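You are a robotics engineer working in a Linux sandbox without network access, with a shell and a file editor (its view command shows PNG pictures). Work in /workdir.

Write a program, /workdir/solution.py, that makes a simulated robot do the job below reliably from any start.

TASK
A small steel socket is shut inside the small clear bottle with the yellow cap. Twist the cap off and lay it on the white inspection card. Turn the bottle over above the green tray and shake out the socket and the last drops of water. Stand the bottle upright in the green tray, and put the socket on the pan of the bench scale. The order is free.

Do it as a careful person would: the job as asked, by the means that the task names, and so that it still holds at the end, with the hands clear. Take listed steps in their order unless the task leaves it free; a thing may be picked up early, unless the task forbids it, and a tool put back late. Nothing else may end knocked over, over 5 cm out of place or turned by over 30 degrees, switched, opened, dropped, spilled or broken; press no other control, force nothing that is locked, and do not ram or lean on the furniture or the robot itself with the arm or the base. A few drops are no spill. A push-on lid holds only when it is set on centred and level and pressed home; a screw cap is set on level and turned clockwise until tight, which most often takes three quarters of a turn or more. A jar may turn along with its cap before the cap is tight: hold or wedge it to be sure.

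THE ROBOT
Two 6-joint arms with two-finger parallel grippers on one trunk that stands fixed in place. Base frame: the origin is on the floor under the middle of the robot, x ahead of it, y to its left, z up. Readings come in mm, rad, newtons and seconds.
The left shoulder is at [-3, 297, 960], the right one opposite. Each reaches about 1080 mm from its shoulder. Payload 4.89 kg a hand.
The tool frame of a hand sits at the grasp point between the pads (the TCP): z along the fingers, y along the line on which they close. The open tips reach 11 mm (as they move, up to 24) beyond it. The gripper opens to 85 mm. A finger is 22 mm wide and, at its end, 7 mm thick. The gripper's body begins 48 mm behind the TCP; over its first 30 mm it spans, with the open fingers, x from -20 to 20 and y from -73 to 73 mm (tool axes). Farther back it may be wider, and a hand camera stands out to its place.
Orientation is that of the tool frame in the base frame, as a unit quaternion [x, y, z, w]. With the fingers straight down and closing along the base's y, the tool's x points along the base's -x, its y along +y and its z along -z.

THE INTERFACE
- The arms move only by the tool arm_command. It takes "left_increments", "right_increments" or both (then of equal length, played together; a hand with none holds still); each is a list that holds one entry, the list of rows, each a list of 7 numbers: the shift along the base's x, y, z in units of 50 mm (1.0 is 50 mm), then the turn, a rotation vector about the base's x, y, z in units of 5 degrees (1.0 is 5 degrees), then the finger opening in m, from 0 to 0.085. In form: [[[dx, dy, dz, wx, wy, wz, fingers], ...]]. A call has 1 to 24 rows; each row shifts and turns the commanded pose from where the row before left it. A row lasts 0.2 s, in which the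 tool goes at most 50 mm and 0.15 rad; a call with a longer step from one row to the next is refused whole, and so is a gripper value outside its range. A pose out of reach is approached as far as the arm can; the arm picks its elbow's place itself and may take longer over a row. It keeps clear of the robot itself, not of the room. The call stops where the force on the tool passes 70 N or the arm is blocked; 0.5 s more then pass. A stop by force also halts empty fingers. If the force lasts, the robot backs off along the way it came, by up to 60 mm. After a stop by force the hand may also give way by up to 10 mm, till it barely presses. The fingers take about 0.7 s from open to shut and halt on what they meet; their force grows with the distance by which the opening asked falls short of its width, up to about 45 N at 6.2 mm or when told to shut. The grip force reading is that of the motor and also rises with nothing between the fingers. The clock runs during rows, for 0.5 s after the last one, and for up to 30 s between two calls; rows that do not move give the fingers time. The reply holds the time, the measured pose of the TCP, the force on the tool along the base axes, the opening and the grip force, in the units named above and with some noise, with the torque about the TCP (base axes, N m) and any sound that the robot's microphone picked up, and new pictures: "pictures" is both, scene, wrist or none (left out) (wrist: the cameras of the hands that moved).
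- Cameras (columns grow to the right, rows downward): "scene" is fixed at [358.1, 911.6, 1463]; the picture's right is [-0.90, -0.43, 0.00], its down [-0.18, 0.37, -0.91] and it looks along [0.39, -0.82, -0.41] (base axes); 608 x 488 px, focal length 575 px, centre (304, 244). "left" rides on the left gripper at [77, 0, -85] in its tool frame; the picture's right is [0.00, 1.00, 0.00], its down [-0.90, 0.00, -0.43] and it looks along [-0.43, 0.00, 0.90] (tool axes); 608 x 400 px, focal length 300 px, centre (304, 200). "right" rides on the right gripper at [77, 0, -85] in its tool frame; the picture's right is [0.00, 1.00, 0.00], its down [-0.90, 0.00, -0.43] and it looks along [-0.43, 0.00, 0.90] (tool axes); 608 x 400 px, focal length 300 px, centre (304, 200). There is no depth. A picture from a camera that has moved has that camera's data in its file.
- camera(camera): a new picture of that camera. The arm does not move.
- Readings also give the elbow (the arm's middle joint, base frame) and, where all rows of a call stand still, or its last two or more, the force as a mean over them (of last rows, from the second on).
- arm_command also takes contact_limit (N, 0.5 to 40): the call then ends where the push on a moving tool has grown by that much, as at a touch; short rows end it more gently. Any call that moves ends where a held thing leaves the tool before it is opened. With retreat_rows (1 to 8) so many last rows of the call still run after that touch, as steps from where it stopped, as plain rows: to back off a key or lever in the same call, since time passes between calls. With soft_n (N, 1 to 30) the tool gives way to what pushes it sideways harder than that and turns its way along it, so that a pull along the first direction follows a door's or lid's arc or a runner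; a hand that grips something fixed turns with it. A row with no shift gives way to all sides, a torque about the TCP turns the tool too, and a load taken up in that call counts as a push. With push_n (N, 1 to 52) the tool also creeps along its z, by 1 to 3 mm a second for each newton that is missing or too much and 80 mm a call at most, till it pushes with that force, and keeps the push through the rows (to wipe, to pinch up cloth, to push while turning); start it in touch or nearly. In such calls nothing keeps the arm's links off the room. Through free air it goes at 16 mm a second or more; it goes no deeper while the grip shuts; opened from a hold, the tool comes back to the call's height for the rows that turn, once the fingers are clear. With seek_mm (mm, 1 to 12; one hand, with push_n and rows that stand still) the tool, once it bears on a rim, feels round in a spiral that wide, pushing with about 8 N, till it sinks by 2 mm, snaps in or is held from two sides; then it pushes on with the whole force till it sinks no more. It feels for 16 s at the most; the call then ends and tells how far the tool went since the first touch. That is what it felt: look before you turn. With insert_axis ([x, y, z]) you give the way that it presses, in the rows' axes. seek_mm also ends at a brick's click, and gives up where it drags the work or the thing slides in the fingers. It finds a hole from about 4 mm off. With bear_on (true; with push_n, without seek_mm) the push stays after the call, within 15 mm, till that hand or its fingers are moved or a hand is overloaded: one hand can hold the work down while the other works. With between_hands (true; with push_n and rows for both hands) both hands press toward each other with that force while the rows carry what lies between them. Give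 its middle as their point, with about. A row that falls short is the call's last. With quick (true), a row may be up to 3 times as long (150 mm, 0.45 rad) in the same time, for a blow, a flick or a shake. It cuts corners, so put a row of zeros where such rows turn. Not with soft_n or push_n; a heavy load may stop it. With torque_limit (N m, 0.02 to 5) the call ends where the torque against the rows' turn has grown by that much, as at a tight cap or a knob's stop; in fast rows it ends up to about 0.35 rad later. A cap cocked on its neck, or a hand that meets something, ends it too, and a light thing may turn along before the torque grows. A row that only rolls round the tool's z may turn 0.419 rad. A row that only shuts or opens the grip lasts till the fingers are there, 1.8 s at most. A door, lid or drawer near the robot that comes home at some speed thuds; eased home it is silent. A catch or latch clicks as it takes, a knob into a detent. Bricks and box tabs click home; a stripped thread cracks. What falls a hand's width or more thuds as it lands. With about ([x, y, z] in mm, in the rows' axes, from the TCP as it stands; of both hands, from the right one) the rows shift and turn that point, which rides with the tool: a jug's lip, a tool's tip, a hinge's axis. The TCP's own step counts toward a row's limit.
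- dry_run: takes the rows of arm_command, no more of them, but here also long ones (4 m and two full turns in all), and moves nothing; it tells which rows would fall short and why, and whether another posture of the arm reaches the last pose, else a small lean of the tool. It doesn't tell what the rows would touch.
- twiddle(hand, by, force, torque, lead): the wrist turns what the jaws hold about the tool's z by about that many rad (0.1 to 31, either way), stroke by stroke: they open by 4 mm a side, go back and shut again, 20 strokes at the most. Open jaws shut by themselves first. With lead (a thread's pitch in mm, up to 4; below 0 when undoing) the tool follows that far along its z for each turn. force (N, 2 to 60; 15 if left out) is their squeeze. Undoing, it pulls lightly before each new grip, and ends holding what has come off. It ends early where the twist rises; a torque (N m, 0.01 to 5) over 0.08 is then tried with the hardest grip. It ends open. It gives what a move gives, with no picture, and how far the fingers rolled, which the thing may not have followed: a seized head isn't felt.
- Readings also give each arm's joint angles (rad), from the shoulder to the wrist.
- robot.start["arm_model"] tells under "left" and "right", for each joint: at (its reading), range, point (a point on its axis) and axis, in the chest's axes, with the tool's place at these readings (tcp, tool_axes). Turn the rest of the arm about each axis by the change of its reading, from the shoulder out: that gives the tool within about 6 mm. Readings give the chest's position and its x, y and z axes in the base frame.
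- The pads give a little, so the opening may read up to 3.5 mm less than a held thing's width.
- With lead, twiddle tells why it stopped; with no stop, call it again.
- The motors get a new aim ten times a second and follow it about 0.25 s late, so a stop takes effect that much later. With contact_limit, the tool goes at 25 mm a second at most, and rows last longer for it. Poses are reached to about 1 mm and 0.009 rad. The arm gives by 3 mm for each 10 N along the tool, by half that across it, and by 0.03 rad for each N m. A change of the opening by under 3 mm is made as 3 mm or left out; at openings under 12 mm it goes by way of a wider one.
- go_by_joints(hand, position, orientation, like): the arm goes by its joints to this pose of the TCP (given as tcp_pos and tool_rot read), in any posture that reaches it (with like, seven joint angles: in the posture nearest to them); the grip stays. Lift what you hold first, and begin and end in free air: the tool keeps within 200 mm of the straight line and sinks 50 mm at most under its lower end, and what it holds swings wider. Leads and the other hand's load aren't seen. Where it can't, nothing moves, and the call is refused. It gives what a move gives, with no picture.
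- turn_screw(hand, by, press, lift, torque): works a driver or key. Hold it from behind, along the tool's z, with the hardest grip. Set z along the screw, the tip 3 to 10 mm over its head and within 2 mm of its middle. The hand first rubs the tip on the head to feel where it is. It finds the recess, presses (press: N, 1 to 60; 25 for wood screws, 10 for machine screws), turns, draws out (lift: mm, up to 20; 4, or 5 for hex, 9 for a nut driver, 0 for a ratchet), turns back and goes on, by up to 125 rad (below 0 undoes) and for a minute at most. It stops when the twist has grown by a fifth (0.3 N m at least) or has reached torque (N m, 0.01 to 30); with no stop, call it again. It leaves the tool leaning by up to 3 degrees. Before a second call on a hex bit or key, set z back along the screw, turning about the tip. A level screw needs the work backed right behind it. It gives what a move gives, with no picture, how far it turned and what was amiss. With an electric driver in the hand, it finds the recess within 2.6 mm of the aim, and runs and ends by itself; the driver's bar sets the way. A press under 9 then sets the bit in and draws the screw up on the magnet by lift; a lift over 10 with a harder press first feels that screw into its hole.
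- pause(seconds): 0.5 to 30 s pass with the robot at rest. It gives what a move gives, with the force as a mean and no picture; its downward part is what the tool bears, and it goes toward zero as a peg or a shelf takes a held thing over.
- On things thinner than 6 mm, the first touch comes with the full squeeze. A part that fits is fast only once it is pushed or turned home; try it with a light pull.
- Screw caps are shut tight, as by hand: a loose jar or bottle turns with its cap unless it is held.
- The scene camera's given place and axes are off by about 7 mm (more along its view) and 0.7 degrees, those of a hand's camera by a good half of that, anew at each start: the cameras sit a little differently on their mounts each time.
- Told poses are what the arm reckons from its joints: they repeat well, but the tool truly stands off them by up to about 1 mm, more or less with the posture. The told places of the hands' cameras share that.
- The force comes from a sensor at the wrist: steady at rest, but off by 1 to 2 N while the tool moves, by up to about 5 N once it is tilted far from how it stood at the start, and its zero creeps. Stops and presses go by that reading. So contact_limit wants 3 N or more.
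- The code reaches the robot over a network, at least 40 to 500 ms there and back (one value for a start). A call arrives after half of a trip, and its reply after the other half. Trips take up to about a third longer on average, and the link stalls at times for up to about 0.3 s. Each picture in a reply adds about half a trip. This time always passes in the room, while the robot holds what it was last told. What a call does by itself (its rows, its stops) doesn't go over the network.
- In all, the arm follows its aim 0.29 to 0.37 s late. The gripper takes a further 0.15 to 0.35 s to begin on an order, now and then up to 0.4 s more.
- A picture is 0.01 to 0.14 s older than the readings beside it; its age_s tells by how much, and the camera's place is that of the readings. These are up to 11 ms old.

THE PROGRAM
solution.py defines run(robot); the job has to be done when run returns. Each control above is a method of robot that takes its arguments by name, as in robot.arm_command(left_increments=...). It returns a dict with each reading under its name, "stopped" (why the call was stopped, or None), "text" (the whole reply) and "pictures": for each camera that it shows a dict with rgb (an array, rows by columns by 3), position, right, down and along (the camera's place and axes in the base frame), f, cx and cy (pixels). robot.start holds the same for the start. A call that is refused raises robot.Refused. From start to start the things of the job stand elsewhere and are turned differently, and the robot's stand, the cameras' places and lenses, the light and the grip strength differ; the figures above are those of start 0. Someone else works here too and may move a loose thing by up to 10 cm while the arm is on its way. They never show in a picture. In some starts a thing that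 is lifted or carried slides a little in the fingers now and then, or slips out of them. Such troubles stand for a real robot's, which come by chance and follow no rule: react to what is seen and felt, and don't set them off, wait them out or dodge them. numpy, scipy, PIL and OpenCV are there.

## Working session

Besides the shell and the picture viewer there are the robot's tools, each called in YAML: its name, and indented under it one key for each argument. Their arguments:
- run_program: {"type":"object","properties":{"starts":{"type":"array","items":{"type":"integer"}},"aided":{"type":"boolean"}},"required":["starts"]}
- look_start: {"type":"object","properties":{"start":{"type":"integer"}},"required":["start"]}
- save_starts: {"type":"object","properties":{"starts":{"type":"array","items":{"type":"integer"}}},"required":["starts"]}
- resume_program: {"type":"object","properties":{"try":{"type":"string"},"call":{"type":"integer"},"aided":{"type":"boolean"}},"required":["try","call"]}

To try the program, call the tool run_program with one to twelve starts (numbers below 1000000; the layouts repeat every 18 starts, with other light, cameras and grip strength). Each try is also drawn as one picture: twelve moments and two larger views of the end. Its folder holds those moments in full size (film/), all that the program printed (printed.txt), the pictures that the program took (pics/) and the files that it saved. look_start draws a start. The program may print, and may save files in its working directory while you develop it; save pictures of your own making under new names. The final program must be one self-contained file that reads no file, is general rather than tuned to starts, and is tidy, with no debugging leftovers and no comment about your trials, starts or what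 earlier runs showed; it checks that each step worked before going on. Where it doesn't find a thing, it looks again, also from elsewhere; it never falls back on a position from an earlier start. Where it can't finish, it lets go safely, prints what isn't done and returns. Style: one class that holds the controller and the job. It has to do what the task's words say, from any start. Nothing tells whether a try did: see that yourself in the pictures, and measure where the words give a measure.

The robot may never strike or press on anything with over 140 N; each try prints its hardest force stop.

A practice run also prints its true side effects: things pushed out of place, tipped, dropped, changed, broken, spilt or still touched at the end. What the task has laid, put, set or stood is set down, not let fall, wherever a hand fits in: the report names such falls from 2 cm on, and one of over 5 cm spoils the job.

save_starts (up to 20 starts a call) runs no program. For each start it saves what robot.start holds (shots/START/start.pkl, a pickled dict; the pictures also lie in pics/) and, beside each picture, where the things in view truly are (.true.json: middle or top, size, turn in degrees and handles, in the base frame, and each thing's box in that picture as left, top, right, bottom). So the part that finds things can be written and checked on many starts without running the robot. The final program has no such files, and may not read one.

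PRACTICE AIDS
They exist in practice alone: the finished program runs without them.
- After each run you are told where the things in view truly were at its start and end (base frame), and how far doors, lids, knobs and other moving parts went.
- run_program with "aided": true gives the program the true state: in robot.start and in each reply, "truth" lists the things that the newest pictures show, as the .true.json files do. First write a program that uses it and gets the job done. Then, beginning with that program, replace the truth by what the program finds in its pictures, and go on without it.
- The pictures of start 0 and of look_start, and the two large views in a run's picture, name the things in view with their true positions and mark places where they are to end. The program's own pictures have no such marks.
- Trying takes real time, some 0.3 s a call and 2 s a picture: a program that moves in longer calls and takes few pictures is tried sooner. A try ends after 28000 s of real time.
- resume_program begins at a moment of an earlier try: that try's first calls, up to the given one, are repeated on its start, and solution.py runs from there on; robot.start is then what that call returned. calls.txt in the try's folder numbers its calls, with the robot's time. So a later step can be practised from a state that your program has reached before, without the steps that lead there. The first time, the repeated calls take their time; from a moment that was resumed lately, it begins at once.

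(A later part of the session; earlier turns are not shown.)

View /tmp/m.png

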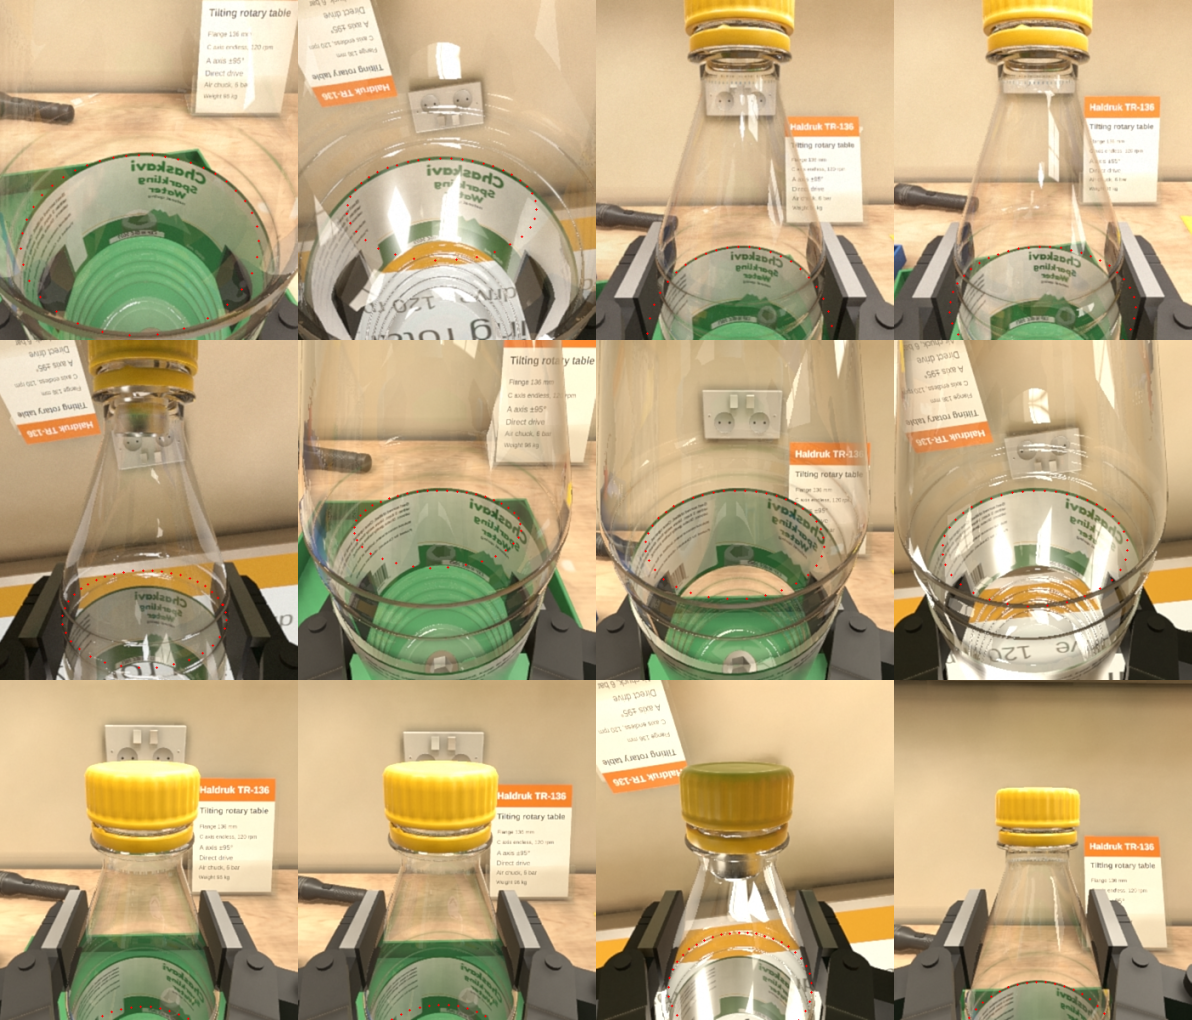

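```bash
cd /workdir; ls; ls dev; cat dev/mk.sh; cat dev/p1_vision.py
```

```text
__pycache__
dev
pics
runs
shots
solution.py
start0
base.py
e1.py
e2.py
e3.py
e4.py
e5.py
e6.py
e7.py
e8.py
fitfinger.py
fitfinger2.py
kin.py
lg.py
mk.sh
mont.py
p1_vision.py
p2_job.py
p3_dev.py
rect.py
sum.py
t1.py
t2.py
t3.py
tools_dump.py
tv.py
v1.py
x1.py
x2.py
#!/bin/bash
# mk.sh dev | final [extra file]
cd /workdir
if [ "$1" = final ]; then cat dev/p1_vision.py dev/p2_job.py | grep -v '# DEV$' > solution.py
else cat dev/p1_vision.py dev/p2_job.py dev/p3_dev.py $2 > solution.py; fi
python3 -m py_compile solution.py && wc -l solution.py
"""Get a steel socket out of a capped bottle and onto a bench scale.

The right hand works the cap from above while the left hand holds the bottle from the side.
The left hand then empties the bottle over the tray, stands it there and takes the socket
to the scale.  Lengths are in mm, angles in rad, and places in the robot's base frame.
"""
import cv2
import numpy as np
from scipy.ndimage import map_coordinates
from scipy.optimize import least_squares
from scipy.spatial.transform import Rotation

LEFT, RIGHT = "left", "right"
UP = np.array([0.0, 0.0, 1.0])

# The things of the job.
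BOTTLE_HEIGHT, BOTTLE_RADIUS, CAPPED_HEIGHT = 213.0, 32.0, 216.0
LABEL_TOP, LABEL_WIDTH, RING_HEIGHT = 111.0, 47.0, 198.5
WAIST = 105.0               # where the bottle is held, above its foot
CAP_HEIGHT, CAP_RADIUS = 13.0, 15.0
CARD_SIZE, CARD_HEIGHT = (127.0, 76.0), 2.0
TRAY_SIZE, TRAY_HEIGHT, TRAY_FLOOR, TRAY_WALL = (340.0, 250.0), 32.0, 4.0, 5.0
SCALE_SIZE, SCALE_HEIGHT, PAN_OFFSET, DISPLAY_OFFSET = (220.0, 170.0), 18.0, 18.0, 86.0
SOCKET_LENGTH, SOCKET_RADIUS = 28.0, 8.5

# The hand, in its tool frame.
CAMERA_PLACE = np.array([76.8, 0.0, -84.7])
CAMERA_AXES = np.array([[0.0, 1.0, 0.0], [-0.9027, 0.0, -0.4302], [-0.4302, 0.0, 0.9027]])
FULL_OPENING = 85.0
TIP_REACH = 24.0            # of nearly shut fingers, beyond the TCP
FINGER_WIDTH, FINGER_THICKNESS = 22.0, 12.0
ARM_LENGTH, WRIST_LENGTH, WRIST_OFFSETS = 800.0, 242.0, (100.0, 133.0)


# ---------------------------------------------------------------------------- geometry

def heading(yaw):
    return np.array([np.cos(yaw), np.sin(yaw), 0.0])


def at_height(point, z):
    return np.array([point[0], point[1], z], float)


def apart(a, b):
    """Level distance between two points."""
    return float(np.hypot(a[0] - b[0], a[1] - b[1]))


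def from_above(yaw=0.0, lean=0.0):
    """Fingers down, leaning towards yaw; the camera sits behind them and looks that way too."""
    return Rotation.from_euler("ZY", [yaw, -lean]).as_matrix() @ np.diag([-1.0, 1.0, -1.0])


def from_side(yaw=0.0, roll=0.0):
    """Fingers level along yaw, with the camera on top until the hand is rolled."""
    level = np.column_stack([UP, heading(yaw - np.pi / 2), heading(yaw)])
    return level @ Rotation.from_rotvec(roll * UP).as_matrix()


def grid(*axes):
    return np.stack(np.meshgrid(*axes, indexing="ij"), -1).reshape(-1, len(axes))


def steps(span, step):
    return step * np.arange(-round(span / step), round(span / step) + 1)


# ---------------------------------------------------------------------------- pictures
# A view is a camera's picture as the robot gives it, with "axes" (right, down, along)
# and "clear", the mask of the pixels that the robot itself doesn't cover.

def project(view, points):
    local = (np.asarray(points) - view["position"]) @ view["axes"].T
    scale = view["f"] / np.maximum(local[..., 2:], 1.0)
    return local[..., :2] * scale + [view["cx"] - 0.5, view["cy"] - 0.5]


def ray(view, pixels):
    """Directions through the pixels, one unit long along the camera's axis."""
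    offset = (np.asarray(pixels, float) + 0.5 - [view["cx"], view["cy"]]) / view["f"]
    return offset @ view["axes"][:2] + view["axes"][2]


def on_level(view, pixels, z):
    rays = ray(view, pixels)
    return view["position"] + rays * (z - view["position"][2]) / np.minimum(rays[..., 2:], -1e-3)


def sample(image, pixels):
    """Values of a one-channel image at the pixels; NaN outside it."""
    flat = pixels.reshape(len(pixels), -1, 2).astype(np.float32)
    values = cv2.remap(image, flat, None, cv2.INTER_LINEAR, borderValue=np.nan)
    return values.reshape(pixels.shape[:-1])


def channels(view, blur=0.7):
    return cv2.split(cv2.GaussianBlur(view["rgb"].astype(np.float32), (0, 0), blur))


def yellowness(view):
    r, g, b = channels(view)
    return (2 * g - b - r) / (r + 10) * (r > 0.93 * g) * (r > 60)


def greenness(view):
    r, g, b = channels(view)
    return (g - np.maximum(r, b)) / (g + 20)


def paleness(view):
    """Near 1 for white and for steel, about 0.65 for wood, 0 for dark things."""
    rgb = np.array(channels(view))
    return rgb.min(0) / (rgb.max(0) + 1) * np.clip((rgb.max(0) - 70) / 50, 0, 1)


def hide_hand(view, opening, holding):
    """Take the camera's own fingers, and what they hold, out of the clear mask."""
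    cover = np.zeros(view["clear"].shape, np.uint8)
    tip, gap = TIP_REACH + 2 - 13 * (opening / FULL_OPENING) ** 2, opening / 2
    inner, front = (0.0, 20.0) if holding else (gap - 2, 13.0)
    finger = [[front, inner, tip], [13, gap + 10, tip], [-13, inner, tip],
              [13, gap + 17, tip - 45], [-13, inner, tip - 45]]
    links = [[15, inner, tip - 40], [16, gap + 22, tip - 38], [-15, inner - 4, tip - 40],
             [22, 0.4 * gap + 56, -45], [22, 0.4 * gap + 56, -70], [-22, 0.4 * gap, -48]]
    for corners in (finger, links):
        for side in (-1, 1):
            points = view["tcp"] + np.multiply(corners, [1, side, 1]) @ view["tool"].T
            cv2.fillConvexPoly(cover, cv2.convexHull(project(view, points).astype(np.int32)), 1)
    view["clear"] &= cover == 0


def hide_rod(view, start, end, radius):
    """Take a round bar between two points out of the clear mask."""
    turn = np.linspace(0, 2 * np.pi, 12, endpoint=False)[:, None]
    axis = (end - start) / np.linalg.norm(end - start)
    across = np.linalg.svd(axis[None])[2][1:]
    ring = 1.04 * radius * (np.cos(turn) * across[0] + np.sin(turn) * across[1])
    points = np.vstack([start + ring, end + ring])
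    points = points[(points - view["position"]) @ view["axes"][2] > 20]
    if len(points) > 2:
        cover = np.zeros(view["clear"].shape, np.uint8)
        cv2.fillConvexPoly(cover, cv2.convexHull(project(view, points).astype(np.int32)), 1)
        view["clear"] &= cover == 0


def mount_error(pictures):
    """How far a hand camera sits off its told place, from the outline of the open fingertips."""
    light = np.max([picture["rgb"].max(2) for picture in pictures], 0).astype(np.float32)
    light = np.minimum(cv2.GaussianBlur(light, (0, 0), 0.6), 130)
    lens = dict(pictures[0], position=CAMERA_PLACE, axes=CAMERA_AXES)
    share = np.linspace(0.15, 0.85, 10)[:, None]
    points, outward = [], []
    for side in (-1, 1):
        y = side * FULL_OPENING / 2
        for ends in ([[9.5, y + side, 9], [9.5, y + 6 * side, 9]], [[9.5, y, 9], [-7, y, 9]],
                     [[-9.5, y, 5], [-9.5, y, -20]]):
            ends = np.array(ends)
            first, last = project(lens, ends)
            normal = (last - first)[::-1] * [1, -1] / np.linalg.norm(last - first)
            points.append(ends[0] + share * (ends[1] - ends[0]))
            outward.append(normal * np.sign(normal @ (first - project(lens, [0, y + 3 * side, 0]))))
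    points, outward = np.array(points), np.array(outward)[:, None]
    error = np.zeros(3)
    for span, step, gap in ((15, 1.5, 3.5), (2, 0.5, 1.5), (0.6, 0.15, 1.1)):
        trials = error + grid(*[steps(span, step)] * 3)
        pixels = project(lens, points - trials[:, None, None])
        contrast = sample(light, pixels + gap * outward) - sample(light, pixels - gap * outward)
        error = trials[np.nan_to_num(contrast).mean((1, 2)).argmax()]
    return error


def find_caps(view, top=None):
    """Middles of the tops of all upright yellow caps in view, the best match first.

    Without a known height (top), the distance follows from the cap's size in the picture.
    """
    yellow = yellowness(view)
    plain = np.median(yellow[view["clear"]])
    mask = cv2.morphologyEx((yellow > max(plain, 0) + 0.11).astype(np.uint8), cv2.MORPH_OPEN,
                            np.ones((2, 2), np.uint8), anchor=(0, 0))
    mask = np.roll(mask, (1, 1), (0, 1))
    turn = np.linspace(0, 2 * np.pi, 48, endpoint=False)
    normals = np.column_stack([np.cos(turn), np.sin(turn)])
    ring = np.column_stack([CAP_RADIUS * normals, np.full(48, -1.5)])
    inside = cv2.erode(view["clear"].astype(np.uint8), np.ones((3, 3), np.uint8), borderValue=0)
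    found = []
    for contour in cv2.findContours(mask, cv2.RETR_EXTERNAL, cv2.CHAIN_APPROX_NONE)[0]:
        hull, edge = cv2.convexHull(contour), contour[:, 0]
        if cv2.contourArea(hull) < 120 or inside[edge[:, 1], edge[:, 0]].mean() < 0.9:
            continue
        blob = cv2.fillConvexPoly(np.zeros_like(mask), hull, 1) > 0
        if np.percentile(yellow[blob], 85) < plain + 0.2:
            continue
        extent = (edge @ normals.T).max(0)
        width = (extent[:24] + extent[24:]).min()
        guess = view["position"] + ray(view, edge.mean(0)) * 2 * CAP_RADIUS * view["f"] / width
        downward = project(view, guess - UP) - project(view, guess)
        upper = normals @ downward < 0.15 * np.linalg.norm(downward)

        def misfit(place):
            rim = ring + (place if top is None else at_height(place, top))
            outline = project(view, np.vstack([rim, rim - (CAP_HEIGHT + 1) * UP]))
            return (outline @ normals.T).max(0) - extent

        place = least_squares(lambda p: misfit(p)[upper], guess).x
        flaw = np.sqrt(np.mean(misfit(place) ** 2 * np.where(upper, 1.0, 0.15))) / width
        if flaw < 0.05:
            found.append((flaw, place if top is None else at_height(place, top)))
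    return [place for _, place in sorted(found, key=lambda entry: entry[0])]


def find_rectangle(view, feature, contrast, size, top, around, span, skirt=0.0):
    """Best fit (score, middle, yaw) of a level rectangle that outdoes its surround in a feature.

    A score of 1 means a step of at least `contrast` all round.  The sides that face the
    camera are looked for `skirt` lower down, at the foot of a box.
    """
    feature = np.where(view["clear"], feature, np.nan).astype(np.float32)
    half = np.array(size) / 2
    normals = np.repeat([[1.0, 0], [0, 1], [-1, 0], [0, -1]], 8, 0)
    outline = (normals + np.tile(np.linspace(-0.8, 0.8, 8), 4)[:, None] * normals[:, ::-1]) * half
    middle, yaw = np.array(around[:2], float), 0.0
    for reach, step, sweep, turn, gap in ((span, 8, 90, 4.5, 8), (10, 2, 5, 1.25, 4),
                                          (3, 0.75, 1.5, 0.5, 2)):
        places = middle + grid(steps(reach, step), steps(reach, step))
        yaws = yaw + np.radians(steps(sweep, turn))
        scores = np.empty((len(yaws), len(places)))
        for row, trial in enumerate(yaws):
            spin = Rotation.from_rotvec(trial * UP).as_matrix()[:2, :2]
            edge, out = places[:, None] + outline @ spin.T, normals @ spin.T
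            facing = ((view["position"][:2] - edge) * out).sum(-1, keepdims=True) > 0
            inner, outer = (sample(feature, project(view, np.concatenate(
                [edge + shift * out, top - skirt * facing], -1))) for shift in (-gap, gap))
            evidence = np.tanh(2 * (inner - outer) / contrast)
            seen = np.isfinite(evidence).sum(1)
            scores[row] = np.nansum(evidence, 1) / (0.6 * seen + 0.4 * len(outline))
        row, column = np.unravel_index(scores.argmax(), scores.shape)
        middle, yaw = places[column], yaws[row]
        if step == 2:
            score = scores.max()
    rows, columns = np.nonzero(scores > scores.max() - 0.02)
    return score, at_height(places[columns].mean(0), top), yaws[rows].mean()


def find_steel_on_green(view, floor):
    """Socket-sized patches that aren't green, ringed by green: (middle, yaw, length) each."""
    r, g, _ = channels(view, 0.6)
    green = greenness(view) > 0.06
    mask = cv2.morphologyEx((g < 1.08 * r + 4).astype(np.uint8), cv2.MORPH_CLOSE,
                            np.ones((3, 3), np.uint8))
    count, labels, stats, _ = cv2.connectedComponentsWithStats(mask)
    found = []
    for label in range(1, count):
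        if not 15 <= stats[label, cv2.CC_STAT_AREA] <= 6000:
            continue
        blob = labels == label
        surround = (cv2.dilate(blob.astype(np.uint8), np.ones((9, 9), np.uint8)) > 0) & ~blob
        if view["clear"][blob].mean() < 0.7 or green[surround].mean() < 0.5:
            continue
        points = on_level(view, np.argwhere(blob)[:, ::-1], floor + SOCKET_RADIUS + 2)[:, :2]
        spread, axes = np.linalg.eigh(np.cov(points.T))
        width, length = np.sqrt(12 * np.maximum(spread, 0))
        if 6 < width < 28 and 11 < length < 50:
            middle = at_height(points.mean(0), floor + SOCKET_RADIUS)
            flaw = abs(np.log(width * length / 400)) + max(0, np.mean((g - r)[blob]) + 5) / 10
            found.append((flaw, middle, np.arctan2(axes[1, 1], axes[0, 1]), length, width))
    return [entry[1:] for entry in sorted(found, key=lambda entry: entry[0])]


def find_bottle(view, waist, tool, spans, tilt=0.0):
    """Best fit (score, foot, axis) of the bottle nearby, from its label's lines and its ring.

    The bottle runs along the tool's x, give or take `tilt` about the tool's y.  It is looked
    for within `spans` (along itself, the tool's y and the tool's z) of the given waist.
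    """
    light = np.log(channels(view)[0] + 15)
    lines = np.tanh(cv2.morphologyEx(light, cv2.MORPH_BLACKHAT, np.ones((17, 1), np.uint8)) / 0.35)
    wide = cv2.blur(cv2.dilate(lines, np.ones((7, 3), np.uint8)), (3, 5))
    yellow = yellowness(view)
    yellow = np.tanh(np.maximum(cv2.morphologyEx(
        yellow, cv2.MORPH_TOPHAT, np.ones((61, 1), np.uint8)) - 0.05, 0) / 0.2)
    turn = np.linspace(0, 2 * np.pi, 32, endpoint=False)[:, None]

    def pose(trials):
        cos, sin = np.cos(trials[..., 3:]), np.sin(trials[..., 3:])
        axis, depth = cos * tool[:, 0] + sin * tool[:, 2], cos * tool[:, 2] - sin * tool[:, 0]
        return waist + trials[..., 1:3] @ tool.T[1:] + (trials[..., :1] - WAIST) * axis, axis, depth

    def scores(trials, dark):
        foot, axis, depth = pose(trials[:, None])
        spokes = np.cos(turn) * tool[:, 1] + np.sin(turn) * depth

        def circle(image, height, radius, unseen):
            pixels = project(view, foot + height * axis + radius * spokes)
            return np.nan_to_num(sample(image, pixels), nan=unseen).mean(1)

        return (circle(dark, LABEL_TOP, BOTTLE_RADIUS, 0.25)
                - 0.6 * circle(lines, LABEL_TOP - 3.5, BOTTLE_RADIUS, 0.2)
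                + 0.3 * circle(dark, LABEL_TOP - LABEL_WIDTH, BOTTLE_RADIUS, 0.25)
                + 0.6 * circle(yellow, RING_HEIGHT, CAP_RADIUS, 0.15) - 0.25 * np.abs(trials[:, 3]))

    trials = grid(steps(spans[0], 2), steps(spans[1], 3), steps(spans[2], 3), steps(tilt, 0.08))
    fits = []
    for trial in trials[np.argsort(-scores(trials, wide))[:30]]:
        for size in (1.5, 0.75, 0.75):
            near = trial + grid(*[steps(size, size)] * 3, steps(min(tilt, size / 40), size / 40))
            values = scores(near, lines)
            trial = near[values.argmax()]
        fits.append((values.max(), *pose(trial)[:2]))
    return max(fits, key=lambda fit: fit[0])
```

```bash
cd /workdir; cat dev/p2_job.py
```

```text
def within(frame, points):
    """Level coordinates of points in the frame (middle, yaw) of a thing."""
    middle, yaw = frame
    return (np.asarray(points) - middle) @ np.column_stack([heading(yaw), heading(yaw + np.pi / 2)])


def outside_of(frame, x, y):
    """The point with these coordinates in the frame (middle, yaw) of a thing."""
    middle, yaw = frame
    return middle + x * heading(yaw) + y * heading(yaw + np.pi / 2)


def off_path(point, start, end):
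    """Level distance of a point from the straight way between two others."""
    way = (end - start)[:2]
    share = np.clip((point - start)[:2] @ way / max(way @ way, 1.0), 0, 1)
    return apart(point, start[:2] + share * way)


def wrapped(angle, period=2 * np.pi):
    return (angle + period / 2) % period - period / 2


# What marks the flat things: feature, its least step, size, height and visible skirt.
FLAT_THINGS = {"card": (paleness, 0.10, CARD_SIZE, CARD_HEIGHT, 0.0),
               "scale": (paleness, 0.10, SCALE_SIZE, SCALE_HEIGHT, 0.0),
               "tray": (greenness, 0.12, TRAY_SIZE, TRAY_HEIGHT, TRAY_HEIGHT)}

# Poses from which each hand's camera takes in its half of the bench.
LOOKOUTS = {LEFT: [([600, 300, 1250], 0.0, 0.1), ([560, 100, 1260], 0.0, 0.2),
                   ([560, 480, 1260], 0.0, 0.2)],
            RIGHT: [([600, -340, 1280], 0.0, 0.26), ([560, -150, 1280], 0.0, 0.2),
                    ([560, -520, 1280], 0.0, 0.2)]}

# The left arm's joints with the hand pointing down, and with it level.
DOWNWARD_POSTURE = [0.0, 0.1, 0.0, 1.2, 1.3, 1.57, 0.0]
LEVEL_POSTURE = [0.5, 0.3, 0.0, 1.5, 0.3, -1.3, 0.0]
LEVEL_REACH = 1020.0        # of the level left hand, from its arm's base
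CAP_GRIP = 12.0             # the TCP above the top of a gripped cap


# ---------------------------------------------------------------------------- the job

class SocketJob:
    """The controller of both arms and the steps of the job.

    A step raises RuntimeError when something goes wrong.  It is then begun again, and first
    finds and takes up whatever is no longer in hand.
    """

    def __init__(self, robot):
        self.robot = robot
        self.state = dict(robot.start)
        chest = np.array(robot.start["chest position"])
        self.base = {hand: chest + robot.start["arm_model"][hand]["point"][0] for hand in LOOKOUTS}
        self.aim = {hand: self.pose(hand) for hand in LOOKOUTS}
        self.opening = dict.fromkeys(LOOKOUTS, FULL_OPENING)
        self.mount = {}
        self.bench = None       # height of the bench top
        self.frames = {}        # flat things as last seen: (middle of the top, yaw)
        self.bottle = None      # its foot, where it was last let go
        self.socket = None      # its middle, as last seen

    def work(self):
        plan = [("look over the bench", self.survey),
                ("twist the cap off", self.open_bottle),
                ("lay the cap on the card", self.lay_cap),
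                ("shake the socket and the water out over the tray", self.empty_bottle),
                ("stand the bottle in the tray", self.stand_bottle),
                ("put the socket on the scale", self.weigh_socket)]
        for index, (name, step) in enumerate(plan):
            if not self.attempt(name, step):
                self.let_go()
                print("Not done: " + "; ".join(name for name, _ in plan[index:]))
                return
        print("The job is done.")

    def attempt(self, name, step, tries=4):
        for _ in range(tries):
            try:
                step()
                return True
            except (RuntimeError, self.robot.Refused) as trouble:
                print(f"Trying to {name}: {trouble}")
        return False

    # ------------------------------------------------------------------------ moving

    def call(self, control, **arguments):
        reply = getattr(self.robot, control)(**arguments)
        self.state.update(reply)
        return reply

    def pose(self, hand):
        return (np.array(self.state[hand + "_tcp_pos"], float),
                Rotation.from_quat(self.state[hand + "_tool_rot"]).as_matrix())

    def place(self, hand):
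        return self.aim[hand][0]

    def holds(self, hand):
        return self.opening[hand] == 0 and self.state[hand + "_grip_width"] > 8

    def is_level(self):
        return self.aim[LEFT][1][2, 2] > -0.5

    def play(self, hand, poses, **options):
        """Run one row to each pose.  Gives why the arm stopped early, or None."""
        for first in range(0, len(poses), 24):
            rows = []
            for place, tool in poses[first:first + 24]:
                turn = Rotation.from_matrix(tool @ self.aim[hand][1].T).as_rotvec()
                rows.append(np.r_[(place - self.place(hand)) / 50, np.degrees(turn) / 5,
                                  self.opening[hand] / 1000].tolist())
                self.aim[hand] = place, tool
            stopped = self.call("arm_command", **{hand + "_increments": [rows]}, **options)["stopped"]
            if stopped or np.linalg.norm(self.pose(hand)[0] - self.place(hand)) > 8:
                self.aim[hand] = self.pose(hand)
                return stopped or "it fell short of its aim"
        return None

    def follow(self, hand, poses, **options):
        """Go through the poses.  Gives whether a move with a contact limit ended at a touch."""
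        loaded = self.holds(hand)
        stopped = self.play(hand, poses, **options)
        if loaded and stopped:
            self.play(hand, [self.aim[hand]] * 2)
        if loaded and not self.holds(hand):
            raise RuntimeError(f"the {hand} hand lost what it held")
        if stopped and "contact_limit" not in options:
            raise RuntimeError(f"the {hand} hand stopped: {stopped}")
        return bool(stopped)

    def move(self, hand, place=None, tool=None, step=35.0, **options):
        """Go in a straight line, turning evenly on the way."""
        start, axes = self.aim[hand]
        shift = np.zeros(3) if place is None else np.asarray(place, float) - start
        turn = np.zeros(3) if tool is None else Rotation.from_matrix(tool @ axes.T).as_rotvec()
        count = int(max(np.linalg.norm(shift) / step, np.linalg.norm(turn) / 0.12)) + 1
        shares = np.arange(1, count + 1) / count
        return self.follow(hand, [(start + share * shift,
                                   Rotation.from_rotvec(share * turn).as_matrix() @ axes)
                                  for share in shares], **options)

    def rise(self, hand, z, step=25.0):
        """Go straight up to this height, if the hand is below it."""
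        if self.place(hand)[2] < z - 1:
            place = at_height(self.place(hand), z)
            self.move(hand, place if hand == LEFT and self.is_level() else
                      self.reachable(hand, place), step=step)

    def feel_down(self, hand, z, limit=3.0):
        """Sink gently to this height at most.  Gives whether the hand or its load touched."""
        return self.move(hand, at_height(self.place(hand), z), step=1.2, contact_limit=limit)

    def grip(self, hand, opening):
        self.opening[hand] = opening
        self.play(hand, [self.aim[hand]] * 2)
        return self.state[hand + "_grip_width"]

    def reachable(self, hand, place):
        """The place, drawn in towards the arm's base as far as a downward hand needs."""
        base = self.base[hand]
        wrist = place[2] + WRIST_LENGTH - base[2]
        limit = np.hypot(np.sqrt(ARM_LENGTH ** 2 - wrist ** 2) + WRIST_OFFSETS[0], WRIST_OFFSETS[1])
        return at_height(base + (place - base) * min(1.0, limit / apart(place, base)), place[2])

    def hover(self, hand, place, yaw=0.0, step=35.0):
        self.move(hand, self.reachable(hand, place), from_above(yaw), step)

    def turn_wrist(self, place, tool, posture):
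        """Take the left hand from pointing down to level or back, high above the bench."""
        self.call("go_by_joints", hand=LEFT, position=[float(value) for value in place],
                  orientation=Rotation.from_matrix(tool).as_quat().tolist(), like=posture)
        self.aim[LEFT] = self.pose(LEFT)

    # ------------------------------------------------------------------------ looking

    def look(self, camera):
        """A new view, with the camera's place corrected and the robot masked."""
        view = dict(self.call("camera", camera=camera)["pictures"][camera])
        view["axes"] = np.array([view["right"], view["down"], view["along"]])
        view["clear"] = np.ones(view["rgb"].shape[:2], bool)
        for hand in LOOKOUTS:
            place, tool = self.aim[hand]
            if hand == camera:
                view["tool"] = view["axes"].T @ CAMERA_AXES
                view["tcp"] = view["position"] - view["tool"] @ CAMERA_PLACE
                view["position"] = view["position"] + view["tool"] @ self.mount[hand]
                hide_hand(view, self.state[hand + "_grip_width"], self.holds(hand))
            else:
                hide_rod(view, place - 20 * tool[:, 2], place - 300 * tool[:, 2], 60)
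        if camera != LEFT and self.is_level() and self.holds(LEFT):
            place, tool = self.aim[LEFT]
            hide_rod(view, place - (WAIST + 8) * tool[:, 0],
                     place + (BOTTLE_HEIGHT - WAIST) * tool[:, 0], BOTTLE_RADIUS + 6)
        return view

    def lookouts(self, hand):
        """Views of the hand's half of the bench from one pose after another."""
        self.rise(hand, 1180)
        for place, yaw, lean in LOOKOUTS[hand]:
            self.move(hand, place, from_above(yaw, lean))
            yield self.look(hand)

    def spot(self, name, view, span=None):
        """Look for a flat thing within span of its last place, or all over the view."""
        feature, contrast, size, height, skirt = FLAT_THINGS[name]
        top = self.bench + height
        if span is None or name not in self.frames:
            around, span = on_level(view, [view["cx"], view["cy"]], top), 300
        else:
            around = self.frames[name][0]
        score, middle, yaw = find_rectangle(view, feature(view), contrast, size, top, around,
                                            span, skirt)
        self.note(name, score, middle, yaw)  # DEV
        if score > 0.65:
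            self.frames[name] = middle, wrapped(yaw, np.pi)
        return score > 0.65

    def search(self, name, hand):
        if not any(self.spot(name, view) for view in self.lookouts(hand)):
            raise RuntimeError(f"the {name} isn't to be seen")

    def settle_over(self, name, hand, offsets, goal):
        """Come down over goal() on a flat thing, looking anew at each offset from it."""
        if name not in self.frames:
            self.search(name, hand)
        for offset in offsets:
            for _ in range(4):
                aimed = goal()
                self.hover(hand, aimed + offset)
                if not self.spot(name, self.look(hand), 130):
                    del self.frames[name]
                    raise RuntimeError(f"the {name} is no longer where it was")
                if apart(goal(), aimed) < 10:
                    break

    def watch_tray(self):
        """A view of the tray from the right hand, which keeps clear of the left."""
        self.rise(RIGHT, 1150)
        self.move(RIGHT, [620, min(self.frames["tray"][0][1] - 380, -40), 1250], from_above(1.22, 0.44))
        view = self.look(RIGHT)
        if not (self.spot("tray", view, 130) or self.spot("tray", self.look("scene"), 130)):
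            raise RuntimeError("the tray isn't to be seen")
        return view

    def in_tray(self, x, y):
        """A point on the tray's floor."""
        return at_height(outside_of(self.frames["tray"], x, y), self.bench + TRAY_FLOOR)

    def pan(self):
        return outside_of(self.frames["scale"], PAN_OFFSET, 0)

    def survey(self):
        for hand, ((place, yaw, lean), *_) in LOOKOUTS.items():
            self.move(hand, place, from_above(yaw, lean))
            picture = self.call("camera", camera=hand)["pictures"][hand]
            self.mount[hand] = mount_error([picture, self.robot.start["pictures"][hand]])

    # ------------------------------------------------------------------------ the cap

    def caps_in_reach(self, view, top=None):
        return [cap for cap in find_caps(view, top) if apart(cap, self.base[RIGHT]) < 880
                and apart(cap, self.base[LEFT]) < 1250]

    def centre_over_cap(self, cap, height, top=None):
        """Hover over a cap until two looks in a row agree on its place."""
        for _ in range(5):
            self.hover(RIGHT, cap + height * UP)
            caps = self.caps_in_reach(self.look(RIGHT), top)
            caps = [other for other in caps if np.linalg.norm(other - cap) < 140]
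            if not caps:
                break
            before, cap = cap, min(caps, key=lambda other: np.linalg.norm(other - cap))
            self.note("cap", cap)  # DEV
            if apart(before, cap) < 4:
                return cap
        raise RuntimeError("the cap is no longer where it was")

    def grip_bottle_cap(self):
        """Find the bottle, feel how high its cap is, and shut the right hand on the cap."""
        self.grip(RIGHT, FULL_OPENING)
        cap = next((caps[0] for caps in map(self.caps_in_reach, self.lookouts(RIGHT)) if caps), None)
        if cap is None:
            raise RuntimeError("the bottle isn't to be seen")
        cap = self.centre_over_cap(cap, 90)
        self.grip(RIGHT, 0)
        self.move(RIGHT, cap + (TIP_REACH + 14) * UP, step=15)
        if not self.feel_down(RIGHT, cap[2] + TIP_REACH - 14):
            raise RuntimeError("the fingers missed the cap")
        top = self.place(RIGHT)[2] - TIP_REACH
        self.bench = top - CAPPED_HEIGHT
        self.note("bench", self.bench)  # DEV
        self.rise(RIGHT, top + 42)
        self.grip(RIGHT, 56)
        self.take_cap(self.centre_over_cap(at_height(cap, top), 42, top))

    def take_cap(self, cap):
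        self.move(RIGHT, cap + 30 * UP)
        blocked = self.move(RIGHT, cap + CAP_GRIP * UP, step=4, contact_limit=4)
        if blocked or not 27 < self.grip(RIGHT, 0) < 35:
            self.grip(RIGHT, 56)
            raise RuntimeError("the fingers didn't get round the cap")

    def grip_bottle(self, waist):
        """Shut the level left hand round the bottle, coming from its arm's base."""
        yaw = np.arctan2(*(waist - self.base[LEFT])[1::-1])
        self.grip(LEFT, FULL_OPENING)
        if not self.is_level():
            self.turn_wrist([600, 50, 1220], from_side(yaw), LEVEL_POSTURE)
        self.move(LEFT, waist - 200 * heading(yaw) + 60 * UP, from_side(yaw))
        self.move(LEFT, waist - 70 * heading(yaw))
        self.move(LEFT, waist - 3 * heading(yaw), step=15)
        if not 52 < self.grip(LEFT, 0) < 68:
            self.grip(LEFT, FULL_OPENING)
            self.move(LEFT, waist - 120 * heading(yaw), step=20)
            raise RuntimeError("the fingers didn't get round the bottle")

    def open_bottle(self):
        if not self.holds(RIGHT):
            self.grip_bottle_cap()
        if "tray" not in self.frames:
            self.search("tray", LEFT)
        if not self.holds(LEFT):
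            away = at_height(self.place(RIGHT) - self.base[LEFT], 0)
            excess = np.linalg.norm(away) - LEVEL_REACH
            if excess > 15:
                self.move(RIGHT, self.place(RIGHT) + 8 * UP, step=5)
                self.move(RIGHT, self.place(RIGHT) - excess * away / np.linalg.norm(away), step=10)
            self.grip_bottle(self.place(RIGHT) - (CAP_GRIP + CAPPED_HEIGHT - WAIST) * UP)
        for _ in range(3):
            reply = self.call("twiddle", hand=RIGHT, by=-8, force=40, torque=2, lead=-3)
            self.aim[RIGHT] = self.pose(RIGHT)
            if "come off" in (reply["stopped"] or ""):
                break
        else:
            self.opening[RIGHT] = 56
            raise RuntimeError("the cap doesn't come off")
        self.move(RIGHT, self.place(RIGHT) + 20 * UP, step=7)
        self.rise(RIGHT, self.bench + BOTTLE_HEIGHT + 95)
        self.move(RIGHT, tool=from_above())

    def carry_to_tray(self):
        """Bring the upright bottle over the tray, just clear of its rim."""
        height = self.bench + TRAY_HEIGHT + 16 + WAIST
        self.rise(LEFT, height, step=12)
        self.move(LEFT, at_height(self.in_tray(0, 0) - [45, 20, 0], height), from_side(), step=25)

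    def lay_cap(self):
        if self.holds(LEFT):
            self.carry_to_tray()
        if not self.holds(RIGHT):
            raise RuntimeError("the cap isn't in hand")
        if "card" not in self.frames:
            self.spot("card", self.look(RIGHT))
        self.settle_over("card", RIGHT, (200 * UP, 90 * UP), lambda: self.frames["card"][0])
        card = self.frames["card"][0]
        self.move(RIGHT, card + (CAP_HEIGHT + CAP_GRIP + 16) * UP, step=20)
        self.feel_down(RIGHT, card[2] + TIP_REACH - 6)
        self.grip(RIGHT, 56)
        self.rise(RIGHT, card[2] + 170)
        view = self.look(RIGHT)
        caps = find_caps(view, card[2] + CAP_HEIGHT)
        if not (self.spot("card", view, 130) and any(
                (np.abs(within(self.frames["card"], cap)) < 25).all() for cap in caps)):
            raise RuntimeError("the cap isn't on the card")
        self.grip(RIGHT, FULL_OPENING)

    # ------------------------------------------------------------------------ the bottle

    def pouring_poses(self, degrees):
        """Poses that roll the bottle over with its mouth low above one spot of the tray."""
        spot = self.in_tray(0, 0) - [45, 30, 0]
        poses = []
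        for angle in degrees:
            tool = from_side(0, -np.radians(angle))
            height = np.interp(angle, [0, 60, 90, 120, 135, 150, 180],
                               [145, 135, 122, 122, 126, 134, 146])
            place = spot - (BOTTLE_HEIGHT - WAIST) * tool[:, 0]
            poses.append((at_height(place, spot[2] + height), tool))
        return poses

    def shake_out(self):
        self.move(LEFT, *self.pouring_poses([0])[0], step=25)
        self.follow(LEFT, self.pouring_poses([*range(5, 101, 5), *range(104, 173, 4)]))
        place, tool = self.aim[LEFT]
        for stroke in (40, 100, 100):
            self.follow(LEFT, [(place + stroke * UP, tool), (place, tool)] * 4, quick=True)
            self.follow(LEFT, [(place, tool)] * 8)
            self.note("shaken", stroke, look=RIGHT)  # DEV
        self.follow(LEFT, self.pouring_poses(range(168, -1, -7)))

    def socket_in_tray(self, view):
        """The socket as (middle, yaw, length, width) if the view shows it in the tray."""
        inside = np.array(TRAY_SIZE) / 2 + 5
        for socket in find_steel_on_green(view, self.bench + TRAY_FLOOR):
            if (np.abs(within(self.frames["tray"], socket[0])) < inside).all():
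                self.socket = socket[0]
                self.note("socket", *socket)  # DEV
                return socket
        return None

    def empty_bottle(self):
        if not self.holds(LEFT):
            raise RuntimeError("the bottle isn't in hand")
        view = self.watch_tray()
        if "scale" not in self.frames:
            self.spot("scale", view)
        for _ in range(3):
            self.shake_out()
            self.move(LEFT, self.in_tray(110, 65) + 145 * UP, step=25)
            if self.socket_in_tray(self.watch_tray()):
                return

    def stand_bottle(self):
        if not self.holds(LEFT):
            raise RuntimeError("the bottle isn't in hand")
        socket = self.in_tray(-45, 0) if self.socket is None else self.socket
        pan = self.pan() if "scale" in self.frames else socket
        spot = max((self.in_tray(x, y) for x in (110, -110) for y in (65, -65)),
                   key=lambda corner: off_path(corner, socket, pan))
        self.move(LEFT, spot + (WAIST + 40) * UP, from_side(), step=25)
        self.move(LEFT, spot + (WAIST + 22) * UP, step=10)
        if not self.feel_down(LEFT, spot[2] + WAIST - 25, limit=4):
            raise RuntimeError("the bottle doesn't meet the tray")
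        self.note("stood", self.place(LEFT) - spot)  # DEV
        self.grip(LEFT, FULL_OPENING)
        self.bottle = spot + 3 * heading(0)
        self.move(LEFT, self.place(LEFT) - 90 * heading(0), step=20)
        self.note("released", look=LEFT)  # DEV
        self.note("released", look=RIGHT)  # DEV

    # ------------------------------------------------------------------------ the socket

    def plan_grip(self, middle, yaw, length):
        """The best (place, yaw, opening) to pinch the socket between the tray's walls, or None."""
        length = SOCKET_LENGTH if length > 20 else 2 * SOCKET_RADIUS
        room = np.array(TRAY_SIZE) / 2 - TRAY_WALL - 2
        options = []
        for skew, gap, shift in grid(np.radians(np.arange(-180, 180, 15)), [10, 6, 4], steps(8, 4)):
            turn = wrapped(yaw + skew)
            size = length * abs(np.sin(skew)) + 2 * SOCKET_RADIUS * abs(np.cos(skew))
            frame = middle + shift * heading(turn), turn
            fingers = [outside_of(frame, x, side * (size / 2 + gap + FINGER_THICKNESS))
                       for x in (-FINGER_WIDTH / 2, FINGER_WIDTH / 2) for side in (-1, 1)]
            body = [outside_of(frame, x, y) for x, y in ((-70, 0), (0, -35), (0, 35))]
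            spare = min(apart(part, self.bottle) for part in body) - BOTTLE_RADIUS - 40
            if abs(turn) < 2.4 and spare > 0 and (
                    np.abs(within(self.frames["tray"], fingers)) < room).all():
                cost = (6 * abs(np.sin(2 * skew)) + 3 * abs(np.sin(skew)) + 0.3 * (10 - gap)
                        + 0.2 * abs(shift) + 0.3 * abs(turn) + 0.05 * max(0, 30 - spare))
                options.append((cost, frame[0], turn, size + 2 * gap))
        return min(options, key=lambda option: option[0])[1:] if options else None

    def pick_socket(self):
        over_bottle = self.bench + BOTTLE_HEIGHT + 50
        floor = self.bench + TRAY_FLOOR
        self.grip(LEFT, 50)
        self.rise(LEFT, over_bottle)
        self.hover(LEFT, self.in_tray(-100, 0) + 300 * UP)
        view = self.look(LEFT)
        self.spot("tray", view, 130)
        hide_rod(view, self.bottle, self.bottle + BOTTLE_HEIGHT * UP, BOTTLE_RADIUS + 4)
        socket = self.socket_in_tray(view)
        for height in (over_bottle - floor, 120, 70, 70, 70, 70):
            if socket is None:
                raise RuntimeError("the socket isn't to be seen in the tray")
            grip = self.plan_grip(*socket[:3])
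            if grip is None:
                raise RuntimeError("there's no room for the fingers round the socket")
            place, yaw, opening = grip
            if self.place(LEFT)[2] < floor + 75 and apart(place, self.place(LEFT)) < 4:
                break
            self.hover(LEFT, at_height(place, floor + height), yaw)
            socket = self.socket_in_tray(self.look(LEFT))
        self.grip(LEFT, opening)
        self.move(LEFT, at_height(place, floor + TRAY_HEIGHT + TIP_REACH), from_above(yaw))
        if self.feel_down(LEFT, floor + TIP_REACH + 3):
            if self.place(LEFT)[2] > floor + TIP_REACH + 6:
                raise RuntimeError("the fingers came down on something")
            self.move(LEFT, self.place(LEFT) + 2 * UP)
        if not 10 < self.grip(LEFT, 0) < 35:
            raise RuntimeError("the fingers missed the socket")

    def weigh_socket(self):
        if self.is_level():
            self.move(RIGHT, LOOKOUTS[RIGHT][0][0], from_above())
            self.move(LEFT, [min(560, self.place(LEFT)[0]), self.place(LEFT)[1], 1250])
            self.turn_wrist([560, 300, 1270], from_above(), DOWNWARD_POSTURE)
        if "scale" not in self.frames:
            self.search("scale", LEFT)
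        if not self.holds(LEFT):
            self.pick_socket()
        self.rise(LEFT, self.bench + TRAY_HEIGHT + TIP_REACH + 20, step=12)
        self.move(LEFT, self.reachable(LEFT, at_height(self.pan(), self.place(LEFT)[2])), step=25)
        self.settle_over("scale", LEFT, [[-40, 0, 125]], self.pan)
        pan = self.pan()
        self.move(LEFT, pan + (TIP_REACH + 18) * UP, step=20)
        self.feel_down(LEFT, pan[2] + TIP_REACH - 5)
        self.note("on pan", self.place(LEFT) - pan)  # DEV
        self.grip(LEFT, self.state["left_grip_width"] + 20)
        self.rise(LEFT, pan[2] + 120)
        self.note("put", look=LEFT)  # DEV
        self.grip(LEFT, FULL_OPENING)
        self.rise(LEFT, pan[2] + 260)
        self.note("end", look=LEFT)  # DEV

    def let_go(self):
        pass


def run(robot):
    SocketJob(robot).work()
```

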